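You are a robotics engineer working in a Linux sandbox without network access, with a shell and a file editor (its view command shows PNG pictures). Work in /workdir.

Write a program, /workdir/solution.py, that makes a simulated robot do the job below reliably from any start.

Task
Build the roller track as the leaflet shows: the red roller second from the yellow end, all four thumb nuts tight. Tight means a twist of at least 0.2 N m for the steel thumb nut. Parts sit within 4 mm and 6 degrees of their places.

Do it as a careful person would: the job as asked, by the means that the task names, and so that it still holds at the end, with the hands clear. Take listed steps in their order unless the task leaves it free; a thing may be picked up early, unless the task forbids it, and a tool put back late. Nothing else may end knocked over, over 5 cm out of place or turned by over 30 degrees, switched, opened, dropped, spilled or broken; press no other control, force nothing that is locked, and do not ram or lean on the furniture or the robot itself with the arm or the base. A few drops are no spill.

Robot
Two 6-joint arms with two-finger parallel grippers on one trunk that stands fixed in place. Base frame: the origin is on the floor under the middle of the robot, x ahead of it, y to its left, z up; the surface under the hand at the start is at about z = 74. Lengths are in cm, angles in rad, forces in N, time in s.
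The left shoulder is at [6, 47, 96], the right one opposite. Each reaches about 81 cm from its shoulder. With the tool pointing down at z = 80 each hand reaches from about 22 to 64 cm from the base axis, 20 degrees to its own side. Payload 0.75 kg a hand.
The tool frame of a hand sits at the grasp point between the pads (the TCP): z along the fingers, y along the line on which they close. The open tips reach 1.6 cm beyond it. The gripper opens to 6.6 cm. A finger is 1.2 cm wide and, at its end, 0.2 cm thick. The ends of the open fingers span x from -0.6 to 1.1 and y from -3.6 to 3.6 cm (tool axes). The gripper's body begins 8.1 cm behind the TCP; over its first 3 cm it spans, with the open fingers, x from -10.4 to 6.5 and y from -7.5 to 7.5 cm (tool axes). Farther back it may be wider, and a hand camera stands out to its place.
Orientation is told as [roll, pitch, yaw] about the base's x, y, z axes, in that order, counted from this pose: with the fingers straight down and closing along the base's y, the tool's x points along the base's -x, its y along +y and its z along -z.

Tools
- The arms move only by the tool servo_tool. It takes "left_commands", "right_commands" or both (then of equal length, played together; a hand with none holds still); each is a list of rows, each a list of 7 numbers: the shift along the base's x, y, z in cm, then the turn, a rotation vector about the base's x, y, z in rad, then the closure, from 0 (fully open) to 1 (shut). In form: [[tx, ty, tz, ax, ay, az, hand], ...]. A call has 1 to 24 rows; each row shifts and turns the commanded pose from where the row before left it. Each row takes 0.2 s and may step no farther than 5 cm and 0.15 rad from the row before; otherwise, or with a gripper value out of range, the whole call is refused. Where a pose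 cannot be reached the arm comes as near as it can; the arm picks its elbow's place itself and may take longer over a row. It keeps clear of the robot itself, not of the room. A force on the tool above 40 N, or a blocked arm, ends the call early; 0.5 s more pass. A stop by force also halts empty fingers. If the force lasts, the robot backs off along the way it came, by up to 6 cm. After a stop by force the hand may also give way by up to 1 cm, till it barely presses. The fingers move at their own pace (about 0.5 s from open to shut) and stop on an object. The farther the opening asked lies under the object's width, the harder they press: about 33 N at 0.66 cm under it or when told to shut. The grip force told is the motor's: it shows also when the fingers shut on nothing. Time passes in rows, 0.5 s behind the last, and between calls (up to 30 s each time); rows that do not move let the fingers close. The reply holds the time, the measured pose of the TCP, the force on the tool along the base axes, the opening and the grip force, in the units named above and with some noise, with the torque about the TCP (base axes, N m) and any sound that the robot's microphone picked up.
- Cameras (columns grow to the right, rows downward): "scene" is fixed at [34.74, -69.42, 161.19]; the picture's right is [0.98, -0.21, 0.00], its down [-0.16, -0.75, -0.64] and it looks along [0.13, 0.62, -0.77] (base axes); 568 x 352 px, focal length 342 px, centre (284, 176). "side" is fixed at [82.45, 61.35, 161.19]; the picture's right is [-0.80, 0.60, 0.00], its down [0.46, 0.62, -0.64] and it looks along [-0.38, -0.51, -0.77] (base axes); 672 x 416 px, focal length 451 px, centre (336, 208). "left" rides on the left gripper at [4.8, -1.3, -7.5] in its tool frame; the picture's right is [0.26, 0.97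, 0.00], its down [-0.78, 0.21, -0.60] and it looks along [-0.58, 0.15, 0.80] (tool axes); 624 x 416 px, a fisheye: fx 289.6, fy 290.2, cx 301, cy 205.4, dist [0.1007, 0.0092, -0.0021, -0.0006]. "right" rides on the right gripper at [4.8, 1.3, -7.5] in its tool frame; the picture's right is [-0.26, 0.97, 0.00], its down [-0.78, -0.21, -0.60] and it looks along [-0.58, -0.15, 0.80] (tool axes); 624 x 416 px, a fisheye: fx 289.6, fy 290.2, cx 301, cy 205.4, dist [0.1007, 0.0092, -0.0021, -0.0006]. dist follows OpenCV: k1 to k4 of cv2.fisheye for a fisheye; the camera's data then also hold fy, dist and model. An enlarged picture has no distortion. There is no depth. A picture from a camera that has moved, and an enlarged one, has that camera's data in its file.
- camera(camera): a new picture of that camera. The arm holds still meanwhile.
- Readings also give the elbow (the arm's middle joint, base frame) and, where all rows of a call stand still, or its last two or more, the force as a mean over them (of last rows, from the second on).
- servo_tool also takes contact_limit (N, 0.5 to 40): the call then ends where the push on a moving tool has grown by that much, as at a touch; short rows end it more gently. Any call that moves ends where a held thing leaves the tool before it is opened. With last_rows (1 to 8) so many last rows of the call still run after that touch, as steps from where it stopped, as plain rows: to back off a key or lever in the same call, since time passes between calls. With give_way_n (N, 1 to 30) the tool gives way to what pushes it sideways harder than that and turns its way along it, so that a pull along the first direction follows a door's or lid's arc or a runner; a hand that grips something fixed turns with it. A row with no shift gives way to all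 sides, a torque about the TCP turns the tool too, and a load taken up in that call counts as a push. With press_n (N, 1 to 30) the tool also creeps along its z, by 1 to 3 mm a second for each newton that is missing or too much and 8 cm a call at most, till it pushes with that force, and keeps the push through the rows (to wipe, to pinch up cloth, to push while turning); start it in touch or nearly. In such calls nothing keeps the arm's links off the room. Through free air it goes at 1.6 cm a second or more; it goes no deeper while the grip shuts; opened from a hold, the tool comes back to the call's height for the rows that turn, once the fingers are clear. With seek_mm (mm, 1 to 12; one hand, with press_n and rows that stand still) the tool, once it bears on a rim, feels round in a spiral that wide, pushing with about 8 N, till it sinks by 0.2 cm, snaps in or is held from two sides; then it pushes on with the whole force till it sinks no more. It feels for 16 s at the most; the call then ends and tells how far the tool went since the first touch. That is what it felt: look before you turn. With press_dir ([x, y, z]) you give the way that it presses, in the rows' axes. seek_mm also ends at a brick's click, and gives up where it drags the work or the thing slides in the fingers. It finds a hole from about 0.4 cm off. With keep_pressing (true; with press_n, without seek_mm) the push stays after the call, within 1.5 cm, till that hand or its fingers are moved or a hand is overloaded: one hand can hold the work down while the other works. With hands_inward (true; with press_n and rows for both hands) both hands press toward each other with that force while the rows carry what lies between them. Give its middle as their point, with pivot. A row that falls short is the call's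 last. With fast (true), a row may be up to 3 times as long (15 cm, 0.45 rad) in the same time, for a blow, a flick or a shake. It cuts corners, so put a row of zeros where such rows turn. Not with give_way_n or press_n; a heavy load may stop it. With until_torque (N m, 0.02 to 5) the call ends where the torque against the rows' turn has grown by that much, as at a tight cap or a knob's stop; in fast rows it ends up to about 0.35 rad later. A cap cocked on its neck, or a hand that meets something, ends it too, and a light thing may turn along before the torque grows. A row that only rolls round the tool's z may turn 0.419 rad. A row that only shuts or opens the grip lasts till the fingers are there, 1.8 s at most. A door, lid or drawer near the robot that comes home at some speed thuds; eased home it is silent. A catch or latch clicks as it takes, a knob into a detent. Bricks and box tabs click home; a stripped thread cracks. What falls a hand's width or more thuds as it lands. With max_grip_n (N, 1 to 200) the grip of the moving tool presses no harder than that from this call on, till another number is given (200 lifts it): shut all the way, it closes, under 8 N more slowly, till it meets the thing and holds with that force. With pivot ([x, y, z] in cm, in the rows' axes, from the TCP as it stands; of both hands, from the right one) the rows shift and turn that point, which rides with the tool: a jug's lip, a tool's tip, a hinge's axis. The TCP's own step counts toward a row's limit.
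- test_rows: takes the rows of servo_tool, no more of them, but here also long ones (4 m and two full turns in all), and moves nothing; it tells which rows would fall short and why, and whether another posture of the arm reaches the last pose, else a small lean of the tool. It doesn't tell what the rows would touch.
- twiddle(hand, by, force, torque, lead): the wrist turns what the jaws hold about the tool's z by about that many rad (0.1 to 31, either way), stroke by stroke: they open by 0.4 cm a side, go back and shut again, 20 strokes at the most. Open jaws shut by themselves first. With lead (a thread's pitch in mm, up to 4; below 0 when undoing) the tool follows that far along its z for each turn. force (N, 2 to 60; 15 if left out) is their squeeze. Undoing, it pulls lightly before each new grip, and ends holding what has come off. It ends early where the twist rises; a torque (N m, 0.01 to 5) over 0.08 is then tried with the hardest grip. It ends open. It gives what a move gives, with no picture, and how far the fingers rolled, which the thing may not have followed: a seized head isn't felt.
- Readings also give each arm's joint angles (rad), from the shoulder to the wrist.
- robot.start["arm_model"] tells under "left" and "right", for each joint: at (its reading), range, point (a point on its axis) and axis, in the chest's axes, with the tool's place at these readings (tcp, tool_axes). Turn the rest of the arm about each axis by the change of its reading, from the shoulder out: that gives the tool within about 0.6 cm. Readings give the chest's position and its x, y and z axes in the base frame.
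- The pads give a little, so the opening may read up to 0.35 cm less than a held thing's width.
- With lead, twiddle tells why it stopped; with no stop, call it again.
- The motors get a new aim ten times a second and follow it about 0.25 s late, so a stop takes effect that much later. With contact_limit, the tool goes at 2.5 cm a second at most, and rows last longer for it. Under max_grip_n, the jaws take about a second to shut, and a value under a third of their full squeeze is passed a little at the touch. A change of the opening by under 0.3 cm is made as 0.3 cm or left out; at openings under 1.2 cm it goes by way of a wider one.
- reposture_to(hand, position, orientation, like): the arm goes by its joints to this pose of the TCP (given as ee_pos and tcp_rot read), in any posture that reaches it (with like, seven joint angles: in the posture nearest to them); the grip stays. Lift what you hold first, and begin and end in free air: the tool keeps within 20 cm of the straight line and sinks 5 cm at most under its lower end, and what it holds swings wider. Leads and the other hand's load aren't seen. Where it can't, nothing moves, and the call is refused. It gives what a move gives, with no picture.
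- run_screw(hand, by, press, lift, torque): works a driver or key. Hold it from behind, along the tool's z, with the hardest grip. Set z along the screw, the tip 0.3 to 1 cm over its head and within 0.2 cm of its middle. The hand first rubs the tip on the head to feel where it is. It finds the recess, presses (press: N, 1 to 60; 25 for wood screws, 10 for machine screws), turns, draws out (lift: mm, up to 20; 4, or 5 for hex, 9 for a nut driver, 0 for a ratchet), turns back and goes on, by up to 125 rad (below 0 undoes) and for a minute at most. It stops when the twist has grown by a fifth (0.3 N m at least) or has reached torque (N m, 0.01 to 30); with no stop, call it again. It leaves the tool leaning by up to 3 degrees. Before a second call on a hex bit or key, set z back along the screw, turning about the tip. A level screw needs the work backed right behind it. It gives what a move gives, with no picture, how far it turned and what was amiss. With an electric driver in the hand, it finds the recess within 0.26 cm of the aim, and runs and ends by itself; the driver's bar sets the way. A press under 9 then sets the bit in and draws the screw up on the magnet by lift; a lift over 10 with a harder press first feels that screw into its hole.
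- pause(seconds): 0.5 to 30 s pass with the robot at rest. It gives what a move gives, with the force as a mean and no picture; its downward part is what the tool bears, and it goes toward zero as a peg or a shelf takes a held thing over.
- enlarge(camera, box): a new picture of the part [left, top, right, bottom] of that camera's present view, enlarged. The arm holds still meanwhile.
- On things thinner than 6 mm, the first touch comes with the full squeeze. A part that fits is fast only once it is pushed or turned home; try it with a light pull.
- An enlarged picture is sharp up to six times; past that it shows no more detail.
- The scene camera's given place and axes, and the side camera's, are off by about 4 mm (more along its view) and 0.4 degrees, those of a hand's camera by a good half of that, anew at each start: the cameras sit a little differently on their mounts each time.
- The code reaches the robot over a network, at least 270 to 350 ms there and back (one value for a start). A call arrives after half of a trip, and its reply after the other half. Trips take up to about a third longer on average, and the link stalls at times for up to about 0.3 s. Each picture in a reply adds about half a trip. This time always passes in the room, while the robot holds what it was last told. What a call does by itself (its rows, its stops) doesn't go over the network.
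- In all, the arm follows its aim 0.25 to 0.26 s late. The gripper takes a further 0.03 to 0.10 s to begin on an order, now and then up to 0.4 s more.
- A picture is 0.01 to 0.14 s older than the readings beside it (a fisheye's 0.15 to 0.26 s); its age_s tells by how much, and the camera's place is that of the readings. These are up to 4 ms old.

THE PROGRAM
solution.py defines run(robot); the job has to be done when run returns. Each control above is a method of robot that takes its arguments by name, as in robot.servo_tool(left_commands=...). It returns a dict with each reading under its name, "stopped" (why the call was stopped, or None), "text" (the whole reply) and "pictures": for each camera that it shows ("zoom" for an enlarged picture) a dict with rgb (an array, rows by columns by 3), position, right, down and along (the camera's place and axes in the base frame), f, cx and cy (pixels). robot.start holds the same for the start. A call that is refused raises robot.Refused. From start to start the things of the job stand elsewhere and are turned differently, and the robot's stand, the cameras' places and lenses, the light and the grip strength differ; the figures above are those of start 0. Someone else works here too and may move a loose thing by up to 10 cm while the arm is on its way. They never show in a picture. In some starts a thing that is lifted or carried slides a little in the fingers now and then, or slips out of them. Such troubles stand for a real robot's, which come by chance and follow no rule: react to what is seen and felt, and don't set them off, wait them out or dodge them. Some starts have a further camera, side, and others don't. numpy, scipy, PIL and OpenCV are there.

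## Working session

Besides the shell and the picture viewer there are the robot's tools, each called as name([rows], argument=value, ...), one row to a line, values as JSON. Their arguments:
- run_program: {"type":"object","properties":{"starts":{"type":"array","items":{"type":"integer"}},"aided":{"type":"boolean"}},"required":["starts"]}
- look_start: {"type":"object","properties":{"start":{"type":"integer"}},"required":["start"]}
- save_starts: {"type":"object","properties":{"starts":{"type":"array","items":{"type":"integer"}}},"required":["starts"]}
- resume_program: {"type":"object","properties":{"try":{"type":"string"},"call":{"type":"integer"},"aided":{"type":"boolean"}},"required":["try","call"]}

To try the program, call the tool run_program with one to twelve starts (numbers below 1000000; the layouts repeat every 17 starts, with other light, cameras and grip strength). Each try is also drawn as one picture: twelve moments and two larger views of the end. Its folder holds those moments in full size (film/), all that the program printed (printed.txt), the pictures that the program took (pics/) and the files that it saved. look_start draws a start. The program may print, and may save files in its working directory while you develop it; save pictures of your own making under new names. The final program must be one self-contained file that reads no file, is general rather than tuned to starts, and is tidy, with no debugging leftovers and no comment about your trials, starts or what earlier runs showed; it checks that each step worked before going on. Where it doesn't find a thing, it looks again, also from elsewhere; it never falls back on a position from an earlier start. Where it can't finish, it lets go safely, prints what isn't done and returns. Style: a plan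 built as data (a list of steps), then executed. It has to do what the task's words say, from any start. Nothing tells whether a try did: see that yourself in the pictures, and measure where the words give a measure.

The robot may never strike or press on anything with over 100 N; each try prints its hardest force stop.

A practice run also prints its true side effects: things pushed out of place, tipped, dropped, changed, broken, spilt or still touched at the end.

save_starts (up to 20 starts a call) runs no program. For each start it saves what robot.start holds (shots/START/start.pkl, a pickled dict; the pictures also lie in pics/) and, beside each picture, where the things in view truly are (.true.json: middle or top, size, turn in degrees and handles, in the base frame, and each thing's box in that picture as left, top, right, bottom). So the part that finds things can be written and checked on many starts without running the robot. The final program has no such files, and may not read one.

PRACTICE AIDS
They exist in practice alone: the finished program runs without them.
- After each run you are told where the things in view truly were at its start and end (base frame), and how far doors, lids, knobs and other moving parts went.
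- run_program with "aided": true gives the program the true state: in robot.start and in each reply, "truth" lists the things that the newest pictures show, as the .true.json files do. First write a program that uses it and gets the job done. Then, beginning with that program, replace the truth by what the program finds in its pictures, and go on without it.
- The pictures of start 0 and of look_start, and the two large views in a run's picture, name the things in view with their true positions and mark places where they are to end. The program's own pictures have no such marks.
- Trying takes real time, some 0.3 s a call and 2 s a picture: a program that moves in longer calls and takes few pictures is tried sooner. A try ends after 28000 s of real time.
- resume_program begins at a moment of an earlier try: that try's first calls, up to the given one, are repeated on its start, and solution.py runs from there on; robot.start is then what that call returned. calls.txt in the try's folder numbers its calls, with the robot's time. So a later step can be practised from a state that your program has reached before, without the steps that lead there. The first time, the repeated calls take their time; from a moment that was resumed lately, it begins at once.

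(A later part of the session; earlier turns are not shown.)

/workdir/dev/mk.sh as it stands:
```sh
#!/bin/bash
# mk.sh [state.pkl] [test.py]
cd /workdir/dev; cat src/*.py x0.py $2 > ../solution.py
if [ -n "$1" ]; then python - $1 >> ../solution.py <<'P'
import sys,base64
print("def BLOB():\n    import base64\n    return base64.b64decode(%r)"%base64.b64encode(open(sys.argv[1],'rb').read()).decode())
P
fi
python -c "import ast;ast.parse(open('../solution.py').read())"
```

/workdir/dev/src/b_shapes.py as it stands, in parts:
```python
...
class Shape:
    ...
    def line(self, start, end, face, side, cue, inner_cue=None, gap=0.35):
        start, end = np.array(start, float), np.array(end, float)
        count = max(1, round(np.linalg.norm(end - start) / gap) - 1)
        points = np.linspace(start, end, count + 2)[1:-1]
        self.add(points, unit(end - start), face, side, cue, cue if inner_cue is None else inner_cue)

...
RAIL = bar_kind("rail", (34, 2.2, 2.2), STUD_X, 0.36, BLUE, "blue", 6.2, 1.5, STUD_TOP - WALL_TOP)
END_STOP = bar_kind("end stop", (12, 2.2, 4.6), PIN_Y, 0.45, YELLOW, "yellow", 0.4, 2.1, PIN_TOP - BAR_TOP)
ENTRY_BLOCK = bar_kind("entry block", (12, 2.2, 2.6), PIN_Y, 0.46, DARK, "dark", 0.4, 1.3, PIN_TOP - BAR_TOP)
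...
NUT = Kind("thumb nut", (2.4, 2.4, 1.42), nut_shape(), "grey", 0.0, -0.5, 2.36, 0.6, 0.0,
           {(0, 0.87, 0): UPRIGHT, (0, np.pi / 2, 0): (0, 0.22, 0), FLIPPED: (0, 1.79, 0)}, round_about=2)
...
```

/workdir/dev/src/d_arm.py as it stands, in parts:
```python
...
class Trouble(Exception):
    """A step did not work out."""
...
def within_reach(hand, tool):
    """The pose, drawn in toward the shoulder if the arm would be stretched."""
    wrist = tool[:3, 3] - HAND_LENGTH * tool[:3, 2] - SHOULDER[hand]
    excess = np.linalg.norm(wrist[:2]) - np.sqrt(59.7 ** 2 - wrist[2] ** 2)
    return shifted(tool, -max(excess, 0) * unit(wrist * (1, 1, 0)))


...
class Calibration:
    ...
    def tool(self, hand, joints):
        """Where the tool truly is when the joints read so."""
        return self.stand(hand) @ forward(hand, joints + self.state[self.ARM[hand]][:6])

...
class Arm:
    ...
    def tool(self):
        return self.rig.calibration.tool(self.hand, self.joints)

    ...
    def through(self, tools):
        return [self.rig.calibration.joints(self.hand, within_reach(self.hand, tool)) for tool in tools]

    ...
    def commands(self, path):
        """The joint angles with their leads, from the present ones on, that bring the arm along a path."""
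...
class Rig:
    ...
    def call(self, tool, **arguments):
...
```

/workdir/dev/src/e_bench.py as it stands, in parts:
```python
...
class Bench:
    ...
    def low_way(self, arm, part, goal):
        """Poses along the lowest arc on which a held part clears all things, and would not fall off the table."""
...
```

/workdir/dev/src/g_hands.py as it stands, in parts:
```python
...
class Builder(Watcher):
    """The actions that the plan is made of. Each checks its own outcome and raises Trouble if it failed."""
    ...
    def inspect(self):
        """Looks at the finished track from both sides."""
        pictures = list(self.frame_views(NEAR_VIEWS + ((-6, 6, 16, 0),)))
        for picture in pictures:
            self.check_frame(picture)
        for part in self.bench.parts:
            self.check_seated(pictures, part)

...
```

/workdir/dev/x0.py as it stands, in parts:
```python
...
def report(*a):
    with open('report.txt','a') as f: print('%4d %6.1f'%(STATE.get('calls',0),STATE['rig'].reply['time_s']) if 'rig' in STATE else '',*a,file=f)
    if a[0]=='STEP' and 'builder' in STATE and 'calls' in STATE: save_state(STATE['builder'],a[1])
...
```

```bash
cd /workdir/dev; cat > t8.py <<'E'
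# test harness: lets go of parts early in a carry, to exercise the recovery code
_carry=Builder.carry_to
INJ={'n':0}
def carry2(self,arm,part,goal):
    import inspect
    rng=INJ.setdefault('rng',np.random.default_rng(int(abs(self.calibration.state[36]*1e5))))
    st=[f.function for f in inspect.stack()[1:3]]
    p={END_STOP:.5,ENTRY_BLOCK:.25,RAIL:.15,NUT:.1}.get(part.kind,.17)
    if st[0]=='bring_over' and INJ['n']<6 and arm.tool[2,3]<79 and rng.random()<p:
        tools=self.bench.low_way(arm,part,goal)
        first,last=within_reach(arm.hand,tools[0]),within_reach(arm.hand,tools[-1])
        path=arm.line(arm.tool,first,1.5)+arm.through(tools[1:])+arm.line(last,goal,1.5)
        k=int(rng.integers(4,12))
        if k+2<len(path):
            INJ['n']+=1; cmds=arm.commands(path[:k+2]); rows=arm.rows(cmds)
            rows=[r[:6]+[1-(arm.opening+1.2)/6.6 if i>=len(rows)-2 else r[6]] for i,r in enumerate(rows)]
            self.rig.call('servo_tool',**{arm.hand+'_commands':rows}); arm.command,arm.lead=arm.joints,np.zeros(6)
            arm.closure=rows[-1][6]; report('INJECT',part.kind.name,k,(arm.tool@part.held)[:3,3])
            raise Trouble('let go for the test')
    _carry(self,arm,part,goal)
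Builder.carry_to=carry2
TRIES_PER_STEP=7
E
./mk.sh "" t8.py
```

```text
(no output)
```

run_program(starts=[440,441,442,443,444,445,446,447,448,449,450,451], aided=true)

```text
start 440: the program ran to its end; ended at 2022 s after 1061 calls; force stops 0; side effects: none; picture: runs/029_start440/film.png
truly, at the start (base frame, cm): track frame middle [51.0, 0.0, 78.0], turned -92.0 degrees; plain roller middle [54.7, 39.6, 76.1], turned -105.0 degrees; plain roller middle [53.2, 33.8, 76.1], turned -105.0 degrees; plain roller middle [55.6, -23.3, 76.1], turned -91.0 degrees; plain roller middle [55.5, -29.3, 76.1], turned -91.0 degrees; brake roller middle [51.6, 28.0, 76.1], turned -105.0 degrees; plain roller middle [55.4, -35.3, 76.1], turned -91.0 degrees; guide rail middle [29.1, 1.9, 75.1], turned -90.0 degrees; guide rail middle [35.6, 2.5, 75.1], turned -93.0 degrees; end stop middle [33.8, 44.5, 76.3], turned 28.0 degrees; entry block middle [35.6, 29.1, 75.3], turned 164.0 degrees; steel thumb nut middle [32.4, -26.7, 74.7], turned 127.0 degrees; steel thumb nut middle [44.5, -46.4, 74.7], turned 106.0 degrees; steel thumb nut middle [37.2, -19.4, 74.7], turned -77.0 degrees; steel thumb nut middle [40.2, -30.0, 74.7], turned -122.0 degrees; roller rest middle [55.5, -29.3, 74.5], turned -91.0 degrees
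truly, at the end (base frame, cm): track frame middle [33.9, 0.5, 78.0], turned -90.0 degrees; plain roller middle [33.8, 13.0, 78.2], turned -90.0 degrees; plain roller middle [33.8, 8.0, 78.2], turned -90.0 degrees; plain roller middle [34.0, 3.0, 78.2], turned -90.0 degrees; plain roller middle [33.9, -2.0, 78.2], turned -90.0 degrees; brake roller middle [33.9, -7.0, 78.2], turned -90.0 degrees; plain roller middle [34.0, -12.0, 78.2], turned -90.0 degrees; guide rail middle [42.7, 0.4, 79.9], turned -90.0 degrees; guide rail middle [25.2, 0.5, 79.9], turned -90.0 degrees; end stop middle [34.0, -15.3, 79.3], turned -90.0 degrees; entry block middle [33.8, 16.2, 78.3], turned -90.0 degrees; steel thumb nut middle [25.1, 10.4, 81.7], turned 81.0 degrees; steel thumb nut middle [25.2, -9.6, 81.7], turned 83.0 degrees; steel thumb nut middle [42.5, 10.5, 81.7], turned -68.0 degrees; steel thumb nut middle [42.6, -9.5, 81.7], turned -147.0 degrees; roller rest middle [53.2, 33.9, 74.5], turned -105.0 degrees
mount plain roller 5: let go for the test
mount end stop 1: let go for the test
mount end stop 1: let go for the test
mount end stop 1: let go for the test
mount thumb nut 4: let go for the test
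The roller track is built, and its four thumb nuts are tight.
end real 2763 cpu 170 calls 1061

start 441: the program ran to its end; ended at 2412 s after 1257 calls; force stops 0; side effects: none; picture: runs/029_start441/film.png
truly, at the start (base frame, cm): track frame middle [52.6, 2.0, 78.0], turned -87.0 degrees; plain roller middle [53.7, 37.0, 76.1], turned -101.0 degrees; plain roller middle [52.6, 31.1, 76.1], turned -101.0 degrees; plain roller middle [57.7, -28.3, 76.1], turned -129.0 degrees; plain roller middle [53.9, -33.0, 76.1], turned -129.0 degrees; brake roller middle [51.5, 25.3, 76.1], turned -101.0 degrees; plain roller middle [50.1, -37.7, 76.1], turned -129.0 degrees; guide rail middle [30.4, 4.5, 75.1], turned -90.0 degrees; guide rail middle [34.5, -11.0, 75.1], turned -91.0 degrees; end stop middle [37.5, 35.6, 76.3], turned 178.0 degrees; entry block middle [31.2, 34.2, 75.3], turned -14.0 degrees; steel thumb nut middle [34.5, -32.8, 74.7], turned -25.0 degrees; steel thumb nut middle [28.0, -30.4, 74.7], turned 85.0 degrees; steel thumb nut middle [28.2, -20.5, 74.7], turned -16.0 degrees; steel thumb nut middle [34.5, -42.4, 74.7], turned 148.0 degrees; roller rest middle [52.6, 31.1, 74.5], turned -101.0 degrees
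truly, at the end (base frame, cm): track frame middle [34.0, 0.0, 78.0], turned -91.0 degrees; plain roller middle [34.3, 12.5, 78.2], turned -91.0 degrees; plain roller middle [34.1, 7.5, 78.2], turned -91.0 degrees; plain roller middle [34.2, 2.5, 78.2], turned -90.0 degrees; plain roller middle [34.0, -2.5, 78.2], turned -91.0 degrees; brake roller middle [33.9, -7.5, 78.2], turned -91.0 degrees; plain roller middle [33.9, -12.5, 78.2], turned -91.0 degrees; guide rail middle [25.4, 0.0, 79.9], turned -91.0 degrees; guide rail middle [42.8, 0.0, 79.9], turned -91.0 degrees; end stop middle [33.9, -15.8, 79.3], turned 90.0 degrees; entry block middle [34.2, 15.7, 78.3], turned 89.0 degrees; steel thumb nut middle [25.2, -9.9, 81.7], turned -87.0 degrees; steel thumb nut middle [42.8, 9.9, 81.7], turned 122.0 degrees; steel thumb nut middle [25.4, 10.1, 81.7], turned -36.0 degrees; steel thumb nut middle [42.6, -10.1, 81.7], turned 157.0 degrees; roller rest middle [52.6, 31.1, 74.5], turned -101.0 degrees
lay each end stop ready: let go for the test
lay each end stop ready: let go for the test
lay each end stop ready: let go for the test
lay each thumb nut ready: the thumb nut does not lie as it did
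mount plain roller 5: let go for the test
mount entry block 1: let go for the test
mount thumb nut 3: a move was stopped: stopped in row 11 (right hand): the held thing left the tool; the commanded pose is now the measured one
mount thumb nut 3: the thumb nut does not lie as it did
The roller track is built, and its four thumb nuts are tight.
end real 3197 cpu 220 calls 1257

start 442: the program ran to its end; ended at 2437 s after 1001 calls; force stops 0; side effects: none; picture: runs/029_start442/film.png
truly, at the start (base frame, cm): track frame middle [54.4, 0.6, 78.0], turned -87.0 degrees; plain roller middle [64.3, 37.8, 76.1], turned -127.0 degrees; plain roller middle [60.7, 33.0, 76.1], turned -127.0 degrees; plain roller middle [60.6, -27.1, 76.1], turned -71.0 degrees; plain roller middle [62.5, -32.8, 76.1], turned -71.0 degrees; brake roller middle [57.1, 28.1, 76.1], turned -127.0 degrees; plain roller middle [64.4, -38.5, 76.1], turned -71.0 degrees; guide rail middle [32.0, -0.6, 75.1], turned -88.0 degrees; guide rail middle [36.8, 0.8, 75.1], turned -89.0 degrees; end stop middle [40.1, 38.7, 76.3], turned -91.0 degrees; entry block middle [36.1, 28.8, 75.3], turned -136.0 degrees; steel thumb nut middle [35.3, -27.3, 74.7], turned 8.0 degrees; steel thumb nut middle [45.9, -25.2, 74.7], turned 80.0 degrees; steel thumb nut middle [35.3, -22.5, 74.7], turned 21.0 degrees; steel thumb nut middle [32.8, -40.5, 74.7], turned -155.0 degrees; roller rest middle [62.5, -32.8, 74.5], turned -71.0 degrees
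truly, at the end (base frame, cm): track frame middle [39.3, 0.4, 78.0], turned -90.0 degrees; plain roller middle [64.3, 37.8, 76.1], turned -127.0 degrees; plain roller middle [60.7, 33.0, 76.1], turned -127.0 degrees; plain roller middle [60.6, -27.0, 76.1], turned -71.0 degrees; plain roller middle [62.5, -32.8, 76.1], turned -71.0 degrees; brake roller middle [39.5, -7.1, 78.2], turned -90.0 degrees; plain roller middle [57.8, -31.1, 76.1], turned 109.0 degrees; guide rail middle [48.9, 49.8, 75.1], turned 0.0 degrees; guide rail middle [45.9, 58.8, 75.1], turned 15.0 degrees; end stop middle [42.1, -34.2, 76.3], turned 106.0 degrees; entry block middle [36.1, 28.8, 75.3], turned -136.0 degrees; steel thumb nut middle [35.3, -27.3, 74.7], turned 8.0 degrees; steel thumb nut middle [42.9, 30.3, 74.7], turned 138.0 degrees; steel thumb nut middle [47.5, 24.2, 74.7], turned 79.0 degrees; steel thumb nut middle [32.8, -40.5, 74.7], turned -155.0 degrees; roller rest middle [60.7, 33.0, 74.5], turned -127.0 degrees
mount plain roller 1: let go for the test
find the frame and the parts: not found: plain roller
find the frame and the parts: not found: plain roller
find the frame and the parts: not found: plain roller
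find the frame and the parts: not found: plain roller
find the frame and the parts: not found: plain roller
find the frame and the parts: not found: plain roller
find the frame and the parts: not found: plain roller
Not done: find the frame and the parts; set upright what has tipped over; mount plain roller 1; mount plain roller 2; mount plain roller 3; mount plain roller 4; mount plain roller 5; mount end stop 1; mount entry block 1; mount rail 1; mount rail 2; mount thumb nut 1; tighten thumb nut 1; mount thumb nut 2; tighten thumb nut 2; mount thumb nut 3; tighten thumb nut 3; mount thumb nut 4; tighten thumb nut 4; check the track
end real 3026 cpu 542 calls 1001

start 443: the program ran to its end; ended at 1919 s after 977 calls; force stops 0; side effects: none; picture: runs/029_start443/film.png
truly, at the start (base frame, cm): track frame middle [59.6, -2.6, 78.0], turned -86.0 degrees; plain roller middle [58.6, 33.8, 76.1], turned -93.0 degrees; plain roller middle [58.3, 27.8, 76.1], turned -93.0 degrees; plain roller middle [51.0, -29.6, 76.1], turned -83.0 degrees; plain roller middle [51.8, -35.6, 76.1], turned -83.0 degrees; brake roller middle [57.9, 21.9, 76.1], turned -93.0 degrees; plain roller middle [52.5, -41.5, 76.1], turned -83.0 degrees; guide rail middle [34.8, -6.0, 75.1], turned 94.0 degrees; guide rail middle [40.0, -4.0, 75.1], turned -90.0 degrees; end stop middle [36.2, 17.2, 76.3], turned 87.0 degrees; entry block middle [37.0, 28.5, 75.3], turned -39.0 degrees; steel thumb nut middle [39.1, -32.6, 74.7], turned -38.0 degrees; steel thumb nut middle [39.8, -40.0, 74.7], turned -12.0 degrees; steel thumb nut middle [45.6, -19.0, 74.7], turned -77.0 degrees; steel thumb nut middle [55.6, -53.3, 74.7], turned 140.0 degrees; roller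 rest middle [51.8, -35.6, 74.5], turned -83.0 degrees
truly, at the end (base frame, cm): track frame middle [38.8, -0.1, 78.0], turned -90.0 degrees; plain roller middle [39.0, 12.4, 78.2], turned 90.0 degrees; plain roller middle [38.9, 7.4, 78.2], turned -90.0 degrees; plain roller middle [38.8, 2.4, 78.2], turned -90.0 degrees; plain roller middle [39.0, -2.6, 78.2], turned -90.0 degrees; brake roller middle [38.8, -7.6, 78.2], turned -90.0 degrees; plain roller middle [38.9, -12.6, 78.2], turned -90.0 degrees; guide rail middle [47.6, 0.0, 79.9], turned 90.0 degrees; guide rail middle [30.2, 0.0, 79.9], turned -90.0 degrees; end stop middle [38.8, -15.9, 79.3], turned -90.0 degrees; entry block middle [38.8, 15.7, 78.3], turned -90.0 degrees; steel thumb nut middle [47.5, 9.9, 81.7], turned -5.0 degrees; steel thumb nut middle [30.1, -10.1, 81.7], turned 26.0 degrees; steel thumb nut middle [30.1, 9.9, 81.7], turned -65.0 degrees; steel thumb nut middle [47.5, -10.1, 81.7], turned 130.0 degrees; roller rest middle [51.8, -35.6, 74.5], turned -83.0 degrees
lay each end stop ready: let go for the test
lay each thumb nut ready: the thumb nut does not lie as it did
mount plain roller 5: let go for the test
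mount plain roller 5: let go for the test
The roller track is built, and its four thumb nuts are tight.
end real 2610 cpu 137 calls 977

start 444: the program ran to its end; ended at 2141 s after 1146 calls; force stops 0; side effects: none; picture: runs/029_start444/film.png
truly, at the start (base frame, cm): track frame middle [49.4, 11.1, 78.0], turned -94.0 degrees; plain roller middle [56.0, 59.5, 75.5], turned 106.0 degrees; plain roller middle [52.6, 41.9, 76.1], turned -88.0 degrees; plain roller middle [51.1, -14.9, 76.1], turned -83.0 degrees; plain roller middle [51.8, -20.9, 76.1], turned -83.0 degrees; brake roller middle [52.8, 35.9, 76.1], turned -88.0 degrees; plain roller middle [52.6, -26.8, 76.1], turned -83.0 degrees; guide rail middle [31.1, 13.2, 75.1], turned -89.0 degrees; guide rail middle [35.0, 11.0, 75.1], turned -90.0 degrees; end stop middle [37.9, 39.8, 76.3], turned 144.0 degrees; entry block middle [29.5, 43.7, 75.3], turned 6.0 degrees; steel thumb nut middle [26.6, 1.2, 74.7], turned -9.0 degrees; steel thumb nut middle [51.0, -34.0, 74.7], turned 86.0 degrees; steel thumb nut middle [38.4, -14.6, 74.7], turned 21.0 degrees; steel thumb nut middle [38.9, -19.8, 74.7], turned -31.0 degrees; roller rest middle [51.8, -20.9, 74.5], turned -83.0 degrees
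truly, at the end (base frame, cm): track frame middle [33.5, 4.1, 78.0], turned -89.0 degrees; plain roller middle [33.4, 16.5, 78.2], turned 91.0 degrees; plain roller middle [33.3, 11.5, 78.2], turned -89.0 degrees; plain roller middle [33.5, 6.6, 78.2], turned -89.0 degrees; plain roller middle [33.7, 1.6, 78.2], turned -89.0 degrees; brake roller middle [33.8, -3.5, 78.2], turned -89.0 degrees; plain roller middle [33.8, -8.4, 78.2], turned -89.0 degrees; guide rail middle [42.2, 4.1, 79.9], turned -89.0 degrees; guide rail middle [24.9, 4.0, 79.9], turned -89.0 degrees; end stop middle [33.7, -11.7, 79.3], turned -89.0 degrees; entry block middle [33.3, 19.8, 78.3], turned 91.0 degrees; steel thumb nut middle [24.6, 13.9, 81.7], turned -50.0 degrees; steel thumb nut middle [24.9, -6.1, 81.7], turned 81.0 degrees; steel thumb nut middle [42.0, 14.2, 81.7], turned 21.0 degrees; steel thumb nut middle [42.3, -5.8, 81.7], turned -22.0 degrees; roller rest middle [52.6, 41.9, 74.5], turned -88.0 degrees
lay each end stop ready: a move was stopped: stopped in row 5 (right hand): the held thing left the tool; the commanded pose is now the measured one
lay each end stop ready: let go for the test
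lay each end stop ready: let go for the test
lay each plain roller ready: a move was stopped: stopped in row 6 (right hand): the held thing left the tool; the commanded pose is now the measured one
mount plain roller 3: let go for the test
mount entry block 1: let go for the test
mount rail 1: let go for the test
mount thumb nut 2: let go for the test
The roller track is built, and its four thumb nuts are tight.
end real 2988 cpu 166 calls 1146

start 445: the program ran to its end; ended at 1905 s after 1020 calls; force stops 0; side effects: none; picture: runs/029_start445/film.png
truly, at the start (base frame, cm): track frame middle [52.4, 2.9, 78.0], turned 87.0 degrees; plain roller middle [55.9, 44.2, 75.5], turned -98.0 degrees; plain roller middle [49.2, 30.8, 76.1], turned -91.0 degrees; plain roller middle [55.4, -23.2, 76.1], turned -108.0 degrees; plain roller middle [53.5, -28.9, 76.1], turned -108.0 degrees; brake roller middle [49.1, 24.8, 76.1], turned -91.0 degrees; plain roller middle [51.7, -34.6, 76.1], turned -108.0 degrees; guide rail middle [27.5, 1.9, 75.1], turned -91.0 degrees; guide rail middle [34.4, 2.6, 75.1], turned -86.0 degrees; end stop middle [36.0, 27.5, 76.3], turned -8.0 degrees; entry block middle [28.8, 33.5, 75.3], turned 15.0 degrees; steel thumb nut middle [38.3, -27.4, 74.7], turned 64.0 degrees; steel thumb nut middle [31.0, -37.4, 74.7], turned -32.0 degrees; steel thumb nut middle [32.2, -21.1, 74.7], turned 178.0 degrees; steel thumb nut middle [53.3, -43.8, 74.7], turned -54.0 degrees; roller rest middle [53.5, -28.9, 74.5], turned -108.0 degrees
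truly, at the end (base frame, cm): track frame middle [34.0, 0.0, 78.0], turned 89.0 degrees; plain roller middle [34.3, 12.5, 78.2], turned -91.0 degrees; plain roller middle [34.3, 2.4, 78.2], turned -91.0 degrees; plain roller middle [34.0, -2.5, 78.2], turned -91.0 degrees; plain roller middle [33.9, -7.5, 78.2], turned -91.0 degrees; brake roller middle [34.1, 7.5, 78.2], turned -91.0 degrees; plain roller middle [33.8, -12.5, 78.2], turned -91.0 degrees; guide rail middle [25.4, 0.2, 79.9], turned -91.0 degrees; guide rail middle [42.7, -0.1, 79.9], turned -92.0 degrees; end stop middle [34.4, 15.7, 79.3], turned 89.0 degrees; entry block middle [33.7, -15.8, 78.3], turned -91.0 degrees; steel thumb nut middle [42.9, 9.8, 81.7], turned 68.0 degrees; steel thumb nut middle [25.1, -9.8, 81.7], turned -62.0 degrees; steel thumb nut middle [25.5, 10.1, 81.7], turned 144.0 degrees; steel thumb nut middle [42.5, -10.2, 81.7], turned 39.0 degrees; roller rest middle [49.2, 30.7, 74.5], turned -91.0 degrees
lay each rail ready: let go for the test
mount end stop 1: let go for the test
mount rail 2: let go for the test
The roller track is built, and its four thumb nuts are tight.
end real 2652 cpu 116 calls 1020

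start 446: the program ran to its end; ended at 2628 s after 1095 calls; force stops 0; side effects: none; picture: runs/029_start446/film.png
truly, at the start (base frame, cm): track frame middle [53.7, 11.3, 78.0], turned -88.0 degrees; plain roller middle [54.3, 46.4, 76.1], turned -87.0 degrees; plain roller middle [54.6, 40.4, 76.1], turned -87.0 degrees; plain roller middle [64.0, -16.9, 76.1], turned -95.0 degrees; plain roller middle [63.4, -22.9, 76.1], turned -95.0 degrees; brake roller middle [54.9, 34.4, 76.1], turned -87.0 degrees; plain roller middle [62.9, -28.9, 76.1], turned -95.0 degrees; guide rail middle [33.4, 20.4, 75.1], turned -97.0 degrees; guide rail middle [40.4, 3.1, 75.1], turned -90.0 degrees; end stop middle [40.2, 38.5, 76.3], turned 180.0 degrees; entry block middle [59.3, 60.5, 75.3], turned 135.0 degrees; steel thumb nut middle [33.1, -0.2, 74.7], turned -22.0 degrees; steel thumb nut middle [40.1, -18.4, 74.7], turned -18.0 degrees; steel thumb nut middle [34.9, -18.4, 74.7], turned -112.0 degrees; steel thumb nut middle [35.3, -23.7, 74.7], turned 136.0 degrees
truly, at the end (base frame, cm): track frame middle [38.8, 0.1, 78.0], turned -90.0 degrees; plain roller middle [54.3, 46.4, 76.1], turned -87.0 degrees; plain roller middle [47.2, 34.2, 76.0], turned -98.0 degrees; plain roller middle [38.9, -2.4, 78.2], turned -90.0 degrees; plain roller middle [39.0, 2.6, 78.2], turned -90.0 degrees; brake roller middle [38.9, -7.4, 78.2], turned -90.0 degrees; plain roller middle [39.0, -12.4, 78.2], turned -89.0 degrees; guide rail middle [45.3, 60.1, 75.1], turned 30.0 degrees; guide rail middle [58.8, 52.4, 75.1], turned 0.0 degrees; end stop middle [45.0, -24.0, 76.3], turned 120.0 degrees; entry block middle [59.3, 60.5, 75.3],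 turned 135.0 degrees; steel thumb nut middle [36.0, 29.9, 74.7], turned 16.0 degrees; steel thumb nut middle [39.3, 45.0, 74.7], turned 74.0 degrees; steel thumb nut middle [39.0, -33.1, 74.7], turned -140.0 degrees; steel thumb nut middle [35.3, -23.7, 74.7], turned 136.0 degrees; roller rest middle [54.6, 40.4, 74.5], turned -87.0 degrees
lay each rail ready: let go for the test
lay each end stop ready: let go for the test
lay each thumb nut ready: let go for the test
find the frame and the parts: not found: entry block, rail
mount plain roller 2: let go for the test
find the frame and the parts: not found: entry block, rail
find the frame and the parts: not found: entry block, rail
find the frame and the parts: not found: entry block, rail
find the frame and the parts: not found: entry block, rail
find the frame and the parts: not found: entry block, rail
mount plain roller 4: a move was stopped: stopped in row 13 (left hand): the held thing left the tool; the commanded pose is now the measured one
find the frame and the parts: not found: entry block, rail
Not done: find the frame and the parts; set upright what has tipped over; mount plain roller 4; mount plain roller 5; mount end stop 1; mount entry block 1; mount rail 1; mount rail 2; mount thumb nut 1; tighten thumb nut 1; mount thumb nut 2; tighten thumb nut 2; mount thumb nut 3; tighten thumb nut 3; mount thumb nut 4; tighten thumb nut 4; check the track
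end real 3332 cpu 766 calls 1095

start 447: the program ran to its end; ended at 2258 s after 1213 calls; force stops 0; side effects: none; picture: runs/029_start447/film.png
truly, at the start (base frame, cm): track frame middle [53.3, -5.5, 78.0], turned -89.0 degrees; plain roller middle [48.1, 44.3, 75.5], turned 10.0 degrees; plain roller middle [56.7, 22.5, 76.1], turned -87.0 degrees; plain roller middle [59.5, -29.3, 76.1], turned -109.0 degrees; plain roller middle [57.5, -35.0, 76.1], turned -109.0 degrees; brake roller middle [57.0, 16.6, 76.1], turned -87.0 degrees; plain roller middle [55.5, -40.7, 76.1], turned -109.0 degrees; guide rail middle [33.8, -1.5, 75.1], turned 88.0 degrees; guide rail middle [39.2, -4.5, 75.1], turned -90.0 degrees; end stop middle [41.5, 21.5, 76.3], turned -164.0 degrees; entry block middle [31.9, 25.2, 75.3], turned 9.0 degrees; steel thumb nut middle [32.2, -22.1, 74.7], turned 10.0 degrees; steel thumb nut middle [31.8, -35.7, 74.7], turned -140.0 degrees; steel thumb nut middle [38.5, -24.7, 74.7], turned 175.0 degrees; steel thumb nut middle [37.5, -33.2, 74.7], turned -66.0 degrees; roller rest middle [57.5, -35.0, 74.5], turned -109.0 degrees
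truly, at the end (base frame, cm): track frame middle [38.5, -0.1, 78.0], turned -90.0 degrees; plain roller middle [38.5, 12.4, 78.2], turned 90.0 degrees; plain roller middle [38.7, 7.4, 78.2], turned 90.0 degrees; plain roller middle [38.3, 2.4, 78.2], turned -90.0 degrees; plain roller middle [38.7, -2.6, 78.2], turned -90.0 degrees; brake roller middle [38.6, -7.6, 78.2], turned -90.0 degrees; plain roller middle [38.6, -12.6, 78.2], turned -90.0 degrees; guide rail middle [47.3, 0.0, 79.9], turned 90.0 degrees; guide rail middle [29.9, -0.1, 79.9], turned -90.0 degrees; end stop middle [38.6, -15.9, 79.3], turned 90.0 degrees; entry block middle [38.5, 15.7, 78.3], turned 90.0 degrees; steel thumb nut middle [47.2, 9.9, 81.7], turned 23.0 degrees; steel thumb nut middle [29.8, -10.1, 81.7], turned -130.0 degrees; steel thumb nut middle [29.8, 9.9, 81.7], turned -149.0 degrees; steel thumb nut middle [47.2, -10.1, 81.7], turned -63.0 degrees; roller rest middle [57.5, -35.0, 74.5], turned -109.0 degrees
lay each end stop ready: let go for the test
lay each end stop ready: a move was stopped: stopped in row 7 (left hand): the held thing left the tool; the commanded pose is now the measured one
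lay each end stop ready: let go for the test
mount plain roller 4: let go for the test
mount rail 2: a move was stopped: stopped in row 17 (right hand): the held thing left the tool; the commanded pose is now the measured one
mount rail 2: the rail does not lie as it did
mount rail 2: a move was stopped: stopped in row 11 (right hand): the held thing left the tool; the commanded pose is now the measured one
The roller track is built, and its four thumb nuts are tight.
end real 3041 cpu 196 calls 1213

start 448: the program ran to its end; ended at 1990 s after 1083 calls; force stops 0; side effects: none; picture: runs/029_start448/film.png
truly, at the start (base frame, cm): track frame middle [55.1, -3.3, 78.0], turned -81.0 degrees; plain roller middle [48.4, 42.5, 75.5], turned 102.0 degrees; plain roller middle [55.5, 26.0, 76.1], turned -90.0 degrees; plain roller middle [63.2, -27.6, 76.1], turned -81.0 degrees; plain roller middle [64.2, -33.5, 76.1], turned -81.0 degrees; brake roller middle [55.5, 20.0, 76.1], turned -90.0 degrees; plain roller middle [65.1, -39.5, 76.1], turned -81.0 degrees; guide rail middle [31.6, -0.1, 75.1], turned -91.0 degrees; guide rail middle [39.6, -9.9, 75.1], turned -88.0 degrees; end stop middle [43.9, 23.6, 76.3], turned 2.0 degrees; entry block middle [36.7, 26.6, 75.3], turned 148.0 degrees; steel thumb nut middle [38.6, -34.8, 74.7], turned -8.0 degrees; steel thumb nut middle [41.6, -30.5, 74.7], turned -179.0 degrees; steel thumb nut middle [33.1, -27.1, 74.7], turned -151.0 degrees; steel thumb nut middle [49.8, -45.1, 74.7], turned 17.0 degrees; roller rest middle [55.5, 26.0, 74.5], turned -90.0 degrees
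truly, at the end (base frame, cm): track frame middle [38.4, -0.3, 78.0], turned -90.0 degrees; plain roller middle [38.5, 12.2, 78.2], turned 90.0 degrees; plain roller middle [38.5, 7.2, 78.2], turned -90.0 degrees; plain roller middle [38.6, 2.2, 78.2], turned -90.0 degrees; plain roller middle [38.6, -2.7, 78.2], turned -90.0 degrees; brake roller middle [38.4, -7.8, 78.2], turned -90.0 degrees; plain roller middle [38.4, -12.7, 78.2], turned -90.0 degrees; guide rail middle [47.1, -0.3, 79.9], turned -90.0 degrees; guide rail middle [29.7, -0.1, 79.9], turned -90.0 degrees; end stop middle [38.4, -16.0, 79.3], turned -90.0 degrees; entry block middle [38.5, 15.5, 78.3], turned -90.0 degrees; steel thumb nut middle [47.1, -10.3, 81.7], turned -30.0 degrees; steel thumb nut middle [47.2, 9.7, 81.7], turned -139.0 degrees; steel thumb nut middle [29.8, 9.8, 81.7], turned -132.0 degrees; steel thumb nut middle [29.7, -10.2, 81.7], turned 55.0 degrees; roller rest middle [55.5, 26.0, 74.5], turned -90.0 degrees
lay each rail ready: let go for the test
lay each end stop ready: let go for the test
lay each end stop ready: let go for the test
lay each end stop ready: let go for the test
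lay each end stop ready: let go for the test
lay each thumb nut ready: let go for the test
The roller track is built, and its four thumb nuts are tight.
end real 2719 cpu 165 calls 1083

start 449: the program ran to its end; ended at 2087 s after 1075 calls; force stops 7, the hardest at 40 N; side effects: none; picture: runs/029_start449/film.png
truly, at the start (base frame, cm): track frame middle [54.1, 12.1, 78.0], turned -94.0 degrees; plain roller middle [62.2, 57.2, 75.5], turned -75.0 degrees; plain roller middle [49.4, 40.6, 76.1], turned -84.0 degrees; plain roller middle [58.4, -16.2, 76.1], turned -84.0 degrees; plain roller middle [59.0, -22.2, 76.1], turned -84.0 degrees; brake roller middle [49.9, 34.6, 76.1], turned -84.0 degrees; plain roller middle [59.5, -28.1, 76.1], turned -84.0 degrees; guide rail middle [27.6, 11.1, 75.1], turned -91.0 degrees; guide rail middle [37.2, 8.5, 75.1], turned -96.0 degrees; end stop middle [37.7, 37.5, 76.3], turned -4.0 degrees; entry block middle [29.5, 36.8, 75.3], turned -21.0 degrees; steel thumb nut middle [29.7, -21.6, 74.7], turned 176.0 degrees; steel thumb nut middle [36.2, -35.4, 74.7], turned 63.0 degrees; steel thumb nut middle [26.9, -12.1, 74.7], turned 78.0 degrees; steel thumb nut middle [35.2, -26.1, 74.7], turned 59.0 degrees; roller rest middle [49.4, 40.6, 74.5], turned -84.0 degrees
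truly, at the end (base frame, cm): track frame middle [33.8, 0.2, 78.0], turned -90.0 degrees; plain roller middle [33.7, 12.6, 78.2], turned -90.0 degrees; plain roller middle [33.7, 7.7, 78.2], turned -90.0 degrees; plain roller middle [33.8, -2.3, 78.2], turned -90.0 degrees; plain roller middle [33.8, 2.7, 78.2], turned -90.0 degrees; brake roller middle [33.8, -7.3, 78.2], turned -90.0 degrees; plain roller middle [33.9, -12.3, 78.2], turned -90.0 degrees; guide rail middle [42.5, 0.2, 79.9], turned -90.0 degrees; guide rail middle [25.1, 0.0, 79.9], turned -90.0 degrees; end stop middle [33.8, -15.6, 79.3], turned -90.0 degrees; entry block middle [33.7, 15.9, 78.3], turned -90.0 degrees; steel thumb nut middle [25.0, 10.1, 81.7], turned 153.0 degrees; steel thumb nut middle [25.1, -9.9, 81.7], turned 73.0 degrees; steel thumb nut middle [42.4, 10.2, 81.7], turned 85.0 degrees; steel thumb nut middle [42.5, -9.8, 81.7], turned 37.0 degrees; roller rest middle [49.3, 40.6, 74.5], turned -84.0 degrees
mount plain roller 2: let go for the test
mount end stop 1: let go for the test
set upright what has tipped over: the end stop cannot be set upright
find the frame and the parts: a move was stopped: stopped in row 2 (right hand): the force on the tool passed its limit at 40 N (the readings are from after the stop); the commanded pose is now the measured one
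free the hands: a move was stopped: stopped in row 3 (right hand): the force on the tool passed its limit at 40 N (the readings are from after the stop); the commanded pose is now the measured one
free the hands: a move was stopped: stopped in row 2 (right hand): the force on the tool passed its limit at 40 N (the readings are from after the stop); the commanded pose is now the measured one
find the frame and the parts: a move was stopped: stopped in row 2 (right hand): the force on the tool passed its limit at 40 N (the readings are from after the stop); the commanded pose is now the measured one
free the hands: a move was stopped: stopped in row 2 (right hand): the force on the tool passed its limit at 40 N (the readings are from after the stop); the commanded pose is now the measured one
free the hands: a move was stopped: stopped in row 2 (right hand): the force on the tool passed its limit at 40 N (the readings are from after the stop); the commanded pose is now the measured one
find the frame and the parts: a move was stopped: stopped in row 2 (right hand): the force on the tool passed its limit at 40 N (the readings are from after the stop); the commanded pose is now the measured one
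mount rail 2: the rail does not lie as it did
The roller track is built, and its four thumb nuts are tight.
end real 2848 cpu 161 calls 1075

start 450: the program ran to its end; ended at 2081 s after 1133 calls; force stops 0; side effects: none; picture: runs/029_start450/film.png
truly, at the start (base frame, cm): track frame middle [53.6, 7.6, 78.0], turned -96.0 degrees; plain roller middle [53.4, 44.7, 76.1], turned -95.0 degrees; plain roller middle [52.9, 38.7, 76.1], turned -95.0 degrees; plain roller middle [57.4, -20.0, 76.1], turned -91.0 degrees; plain roller middle [57.3, -26.0, 76.1], turned -91.0 degrees; brake roller middle [52.4, 32.7, 76.1], turned -95.0 degrees; plain roller middle [57.2, -32.0, 76.1], turned -91.0 degrees; guide rail middle [29.9, 5.1, 75.1], turned -87.0 degrees; guide rail middle [37.3, 6.4, 75.1], turned -93.0 degrees; end stop middle [34.6, 31.5, 76.3], turned 94.0 degrees; entry block middle [33.0, 43.2, 75.3], turned 159.0 degrees; steel thumb nut middle [45.1, -15.9, 74.7], turned 102.0 degrees; steel thumb nut middle [26.9, -19.5, 74.7], turned -104.0 degrees; steel thumb nut middle [37.8, -24.8, 74.7], turned -34.0 degrees; steel thumb nut middle [42.4, -34.9, 74.7], turned -48.0 degrees; roller rest middle [57.3, -26.0, 74.5], turned -91.0 degrees
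truly, at the end (base frame, cm): track frame middle [33.5, -0.1, 78.0], turned -90.0 degrees; plain roller middle [33.7, 12.4, 78.2], turned -90.0 degrees; plain roller middle [33.5, 7.4, 78.2], turned -90.0 degrees; plain roller middle [33.5, 2.4, 78.2], turned -90.0 degrees; plain roller middle [33.5, -2.6, 78.2], turned -90.0 degrees; brake roller middle [33.5, -7.7, 78.2], turned -90.0 degrees; plain roller middle [33.4, -12.6, 78.2], turned -90.0 degrees; guide rail middle [24.9, -0.2, 79.9], turned -90.0 degrees; guide rail middle [42.2, -0.1, 79.9], turned -90.0 degrees; end stop middle [33.5, -15.9, 79.3], turned -90.0 degrees; entry block middle [33.6, 15.6, 78.3], turned 90.0 degrees; steel thumb nut middle [24.8, 9.9, 81.7], turned 114.0 degrees; steel thumb nut middle [42.2, 9.9, 81.7], turned -124.0 degrees; steel thumb nut middle [24.8, -10.1, 81.7], turned -40.0 degrees; steel thumb nut middle [42.2, -10.1, 81.7], turned -37.0 degrees; roller rest middle [52.9, 38.7, 74.5], turned -95.0 degrees
lay each rail ready: let go for the test
lay each end stop ready: let go for the test
lay each end stop ready: let go for the test
mount plain roller 1: let go for the test
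mount plain roller 1: let go for the test
mount plain roller 2: a move was stopped: stopped in row 6 (right hand): the held thing left the tool; the commanded pose is now the measured one
mount plain roller 5: a move was stopped: stopped in row 13 (left hand): the held thing left the tool; the commanded pose is now the measured one
mount plain roller 5: let go for the test
The roller track is built, and its four thumb nuts are tight.
end real 2872 cpu 176 calls 1133

start 451: the program ran to its end; ended at 1812 s after 977 calls; force stops 0; side effects: none; picture: runs/029_start451/film.png
truly, at the start (base frame, cm): track frame middle [52.7, -0.7, 78.0], turned -94.0 degrees; plain roller middle [48.4, 38.2, 76.1], turned -69.0 degrees; plain roller middle [50.5, 32.7, 76.1], turned -69.0 degrees; plain roller middle [57.1, -24.5, 76.1], turned -83.0 degrees; plain roller middle [57.8, -30.4, 76.1], turned -83.0 degrees; brake roller middle [52.7, 27.1, 76.1], turned -69.0 degrees; plain roller middle [58.5, -36.4, 76.1], turned -83.0 degrees; guide rail middle [30.2, 0.4, 75.1], turned -94.0 degrees; guide rail middle [36.6, -0.7, 75.1], turned -85.0 degrees; end stop middle [37.2, 26.2, 76.3], turned 7.0 degrees; entry block middle [31.0, 34.2, 75.3], turned 10.0 degrees; steel thumb nut middle [39.6, -28.1, 74.7], turned -32.0 degrees; steel thumb nut middle [30.6, -38.2, 74.7], turned 141.0 degrees; steel thumb nut middle [34.5, -24.6, 74.7], turned -176.0 degrees; steel thumb nut middle [37.3, -32.8, 74.7], turned 90.0 degrees; roller rest middle [57.8, -30.4, 74.5], turned -83.0 degrees
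truly, at the end (base frame, cm): track frame middle [34.0, 0.5, 78.0], turned -89.0 degrees; plain roller middle [33.8, 12.9, 78.2], turned -88.0 degrees; plain roller middle [33.9, 8.0, 78.2], turned -89.0 degrees; plain roller middle [34.1, 2.9, 78.2], turned -89.0 degrees; plain roller middle [34.2, -2.0, 78.2], turned -89.0 degrees; brake roller middle [34.4, -7.1, 78.2], turned -89.0 degrees; plain roller middle [34.3, -12.0, 78.2], turned -89.0 degrees; guide rail middle [25.3, 0.3, 79.9], turned -89.0 degrees; guide rail middle [42.7, 0.7, 79.9], turned -89.0 degrees; end stop middle [34.4, -15.3, 79.3], turned -89.0 degrees; entry block middle [33.6, 16.2, 78.3], turned 91.0 degrees; steel thumb nut middle [42.5, 10.7, 81.7], turned 0.0 degrees; steel thumb nut middle [25.5, -9.7, 81.7], turned 148.0 degrees; steel thumb nut middle [25.1, 10.3, 81.7], turned -88.0 degrees; steel thumb nut middle [42.9, -9.3, 81.7], turned 59.0 degrees; roller rest middle [50.6, 32.6, 74.5], turned -68.0 degrees
lay each end stop ready: let go for the test
lay each end stop ready: let go for the test
mount entry block 1: let go for the test
mount thumb nut 1: a move was stopped: stopped in row 9 (left hand): the held thing left the tool; the commanded pose is now the measured one
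The roller track is built, and its four thumb nuts are tight.
end real 2502 cpu 125 calls 977
```

```bash
cd /workdir/runs; f() { grep -v "  frame\|carry\|guess" $1 | cut -c1-170; }; echo == 446; f 029_start446/report.txt | awk '$1>=330 && $1<=520' | grep -n "rail\|entry\|TROUBLE\|STEP" | head -70
```

```text
== 446
27: 389  792.2 STEP lay each red roller ready
28: 389  792.2 STEP lay each plain roller ready
29: 389  792.2 STEP draw the frame nearer
30: 416  830.5   candidate rail 1.00 [45.  59.8]
31: 416  830.5   part rail q 0.98 n 289 [ 2.8  2.6  0.1 -0.2  3.  13.1]
32: 416  830.5   candidate rail 1.00 [58.2 52.2]
33: 416  830.5   part rail q 0.93 n 289 [ 1.4  1.6  0.1  0.8  2.6 -3.6]
48: 416  830.5   candidate entry block 0.95 [58.8 60. ]
49: 416  830.5   part entry block q 0.85 n 141 [ 4.2  1.2 -0.4 -0.3  2.7  2.1]
58: 445  904.7 STEP mount red roller 1
84: 487  974.5 STEP mount plain roller 1
98: 511 1014.3 STEP mount plain roller 2
105: 520 1030.3 TROUBLE mount plain roller 2 let go for the test
106: 520 1030.3 STEP free the hands
```

```bash
cd /workdir/runs; f() { grep -v "  frame\|carry\|guess" $1 | cut -c1-170; }; echo == 442; f 029_start442/report.txt | sed -n '/INJECT/,$p' | grep "plain\|TROUBLE\|STEP" | head -42; echo == 449;  f 029_start449/report.txt | sed -n '/INJECT end stop/,$p' | grep -v "candidate\|  part" | head -40
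```

```text
== 442
 291  521.5 INJECT plain roller 10 [ 54.7 -31.6  82.4]
 291  521.5 TROUBLE mount plain roller 1 let go for the test
 291  521.5 STEP free the hands
 294  526.8 STEP find the frame and the parts
 321  560.1   candidate plain roller 0.97 [65.2 37. ]
 321  560.1   part plain roller q 0.95 n 136 [  6.6   0.4   1.7  -0.   -0.2 -30.7]
 321  560.1   candidate plain roller 0.97 [61.8 32.2]
 321  560.1   part plain roller q 0.96 n 134 [  6.1   0.8   0.3   0.   -0.5 -24.6]
 321  560.1   candidate plain roller 0.78 [ 63.2 -33.2]
 321  560.1   part plain roller q 0.89 n 134 [ -5.8   0.5  -1.4   0.    0.6 -11.4]
 321  560.1   candidate plain roller 0.73 [ 43.8 -63.8]
 321  560.1   part plain roller q 0.40 n 138 [-2.4  6.2 -1.2  0.  -0.5 -7.9]
 321  560.1   candidate plain roller 0.72 [ 61.  -26.8]
 321  560.1   part plain roller q 0.87 n 132 [-4.4 -7.2 -1.4 -0.   1.6 47.2]
 321  560.1   candidate plain roller 0.62 [ 62.8 -64. ]
 321  560.1   part plain roller q 0.45 n 123 [ 1.4 -9.1  1.8  0.  -0.1 -9.7]
 321  560.1   candidate plain roller 0.55 [ 32.2 -63.8]
 321  560.1   part plain roller q 0.26 n 140 [ 0.  -3.9  1.9  0.  -0.2 -5.9]
 321  560.1   candidate plain roller 0.53 [ 75.5 -24.8]
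 321  560.1   part plain roller q 0.49 n 138 [  5.3  -8.8   4.5   0.   -1.6 -56.6]
 321  560.1   candidate plain roller 0.51 [74.2  5.5]
 321  560.1   part plain roller q 0.51 n 140 [-2.3 -9.2  4.1 -0.   1.3 42.4]
 321  560.1   candidate plain roller 0.46 [74.2 64.2]
 321  560.1   part plain roller q 0.30 n 128 [-1.3  2.2  0.1  0.   0.1  6.7]
 321  560.1   candidate plain roller 0.46 [ 58.2 -31.5]
 321  560.1   part plain roller q 0.67 n 134 [ -3.5  -0.8  -0.3  -0.   -0.7 -22.5]
 321  560.1   candidate plain roller 0.45 [77.5 10.5]
 321  560.1   part plain roller q 0.35 n 132 [ 4.1 -0.1  1.2  0.   1.3 -5.5]
 321  560.1   candidate plain roller 0.42 [ 74.8 -13.2]
 321  560.1   part plain roller q 0.42 n 140 [ -7.1 -11.6   4.7   0.   -0.3 -14.9]
 321  560.1   earlier plain roller [ 64.5 -38.9]
 321  560.1   part plain roller q 0.38 n 136 [  4.5 -12.3   1.   -0.    0.2   0.5]
 321  560.1   lead plain roller 0.73 [ 43.8 -63.8  75.9] 0
 330  600.3   examine plain roller ['0.43'] [ 43.3 -65.8  74.5] [ -0.2   0.  100. ]
 330  600.3   lead plain roller 0.62 [ 62.8 -64.   75.9] 0
 339  628.1   examine plain roller ['0.34'] [ 64.8 -66.3  75.1] [  2.   0. 100.]
 339  628.1   lead plain roller 0.55 [ 32.2 -63.8  75.9] 0
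 348  665.4   examine plain roller ['0.40'] [ 33.9 -65.6  74.7] [  0.8   0.  100. ]
 374  707.9   candidate plain roller 0.96 [65.2 37.2]
 374  707.9   part plain roller q 0.94 n 136 [  5.4   2.4   1.7  -0.   -0.4 -31.5]
 374  707.9   candidate plain roller 0.96 [61.8 32.2]
 374  707.9   part plain roller q 0.94 n 123 [  6.4   1.6   2.1  -0.    1.  -28.7]
== 449
 446  776.8 INJECT end stop 10 [ 34.1 -16.1  84.1]
 446  776.8 TROUBLE mount end stop 1 let go for the test
 446  776.8 STEP free the hands
 449  782.3 STEP find the frame and the parts
 476  816.9   earlier end stop [ 43.7 -27. ]
 476  816.9   lead end stop 0.84 [ 39.5 -19.   76.3] 175
 484  850.5   examine end stop ['-0.08', '0.82', '0.00'] [ 40.2 -20.8  75.2] [  1.  100.   -2.6]
 484  850.5 STEP set upright what has tipped over
 493  889.8   examine end stop ['-0.16', '0.82', '0.00'] [ 40.1 -20.7  75.1] [  0.7 100.    0.2]
 493  889.8 TURN end stop right 0.60 [ 44.5 -20.8  76.2] [-0.5  0.  -0.9] [ 41.  -26.4  84.3] [ 0.7 -0.5 -0.5]
 501  910.4    opening 4.57 28.9 [1.5 1.  1.1]
 504  917.7    lay [1.7 2.2 1.3] [-4.  15.1  6.6 12.5 -6.6  2.2]
 505  918.8    lay [2.6 1.9 0.8] [ -2.5  16.6   7.2  22.1 -10.1   2.3]
 510  926.2 TURN end stop right 0.52 [ 42.6 -26.5  84.5] [-0.2 -0.4 -0.9] [ 43.4 -30.   76.7] [ 0.   0.9 -0.5]
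 516  936.6    opening 2.14 29.0 [-0.1  0.6 -1.4]
 519  943.1    lay [2.4 0.5 0.6] [-2.1 12.6  3.6  4.5 -2.8 -9.4]
 520  944.2    lay [3.  0.6 0.1] [ -1.3  15.4  13.2  -1.7 -12.9  -6. ]
 526  955.4 NOTE right hand out of reach, approached as far as the arm can: row 13 (row 13: joint 4, 6 at its end (1 is at the shoulder); short by 0.6 cm and 0.07 rad)
 527  956.5 NOTE right hand out of reach, approached as far as the arm can: row 1 (row 1: joint 4, 6 at its end (1 is at the shoulder); short by 0.4 cm and 0.122 rad)
 529  961.1 NOTE right hand out of reach, approached as far as the arm can: row 15 (row 15: joint 4 at its end (1 is at the shoulder); short by 2.5 cm and 0.14 rad)
 530  962.4 NOTE right hand out of reach, approached as far as the arm can: row 2 (row 2: joint 4 at its end (1 is at the shoulder); short by 1.1 cm and 0.087 rad)
 536  977.2   examine end stop ['0.50', '0.38', '0.00'] [ 43.8 -25.5  76.1] [ -0.5  -0.2 100. ]
 536  977.2 TROUBLE set upright what has tipped over the end stop cannot be set upright
 536  977.2 STEP free the hands
 540  991.8 STEP find the frame and the parts
 556 1016.2 NOTE right hand out of reach, approached as far as the arm can: row 12 (row 12: joint 5 at its end (1 is at the shoulder); short by 2.7 cm and 0.122 rad)
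 557 1017.3 NOTE right hand out of reach, approached as far as the arm can: row 1 (row 1: joint 5 at its end (1 is at the shoulder); short by 1.3 cm and 0.07 rad)
 559 1020.9 NOTE right hand out of reach, approached as far as the arm can: row 11 (row 11: joint 6 at its end (1 is at the shoulder); short by 0.5 cm and 0.035 rad)
 560 1022.0 NOTE right hand out of reach, approached as far as the arm can: row 1 (row 1: joint 6 at its end (1 is at the shoulder); short by 1.7 cm and 0.105 rad)
 562 1027.8 NOTE right hand out of reach, approached as far as the arm can: row 21 (row 21: joint 6 at its end (1 is at the shoulder); short by 2.6 cm and 0.14 rad)
 563 1028.9 NOTE right hand out of reach, approached as far as the arm can: row 1 (row 1: joint 6 at its end (1 is at the shoulder); short by 2.5 cm and 0.122 rad)
 565 1030.5 NOTE right hand out of reach, approached as far as the arm can: row 1 (row 1: joint 6 at its end (1 is at the shoulder); short by 2.2 cm and 0.105 rad)
 566 1031.6 NOTE right hand out of reach, approached as far as the arm can: row 1 (row 1: joint 6 at its end (1 is at the shoulder); short by 2.8 cm and 0.122 rad)
 568 1033.2 NOTE right hand out of reach, approached as far as the arm can: row 1 (row 1: joint 6 at its end (1 is at the shoulder); short by 1.8 cm and 0.14 rad)
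 569 1034.2 NOTE right hand out of reach, approached as far as the arm can: row 1 (row 1: joint 6 at its end (1 is at the shoulder); short by 1.3 cm and 0.035 rad)
 571 1035.9 NOTE right hand out of reach, approached as far as the arm can: row 1 (row 1: joint 6 at its end (1 is at the shoulder); short by 0.2 cm and 0.052 rad)
 573 1041.4   earlier end stop [ 43.9 -25.6]
 573 1041.4   lead thumb nut 0.59 [ 52.5 -13.8  74.7] 0
 574 1053.6 NOTE right hand out of reach, approached as far as the arm can: row 6 (row 6: the arm is stretched; short by 1.5 cm and 0.052 rad)
 575 1055.1 NOTE right hand out of reach, approached as far as the arm can: row 3 (row 3: joint 4 at its end (1 is at the shoulder); short by 0.5 cm and 0.122 rad)
```

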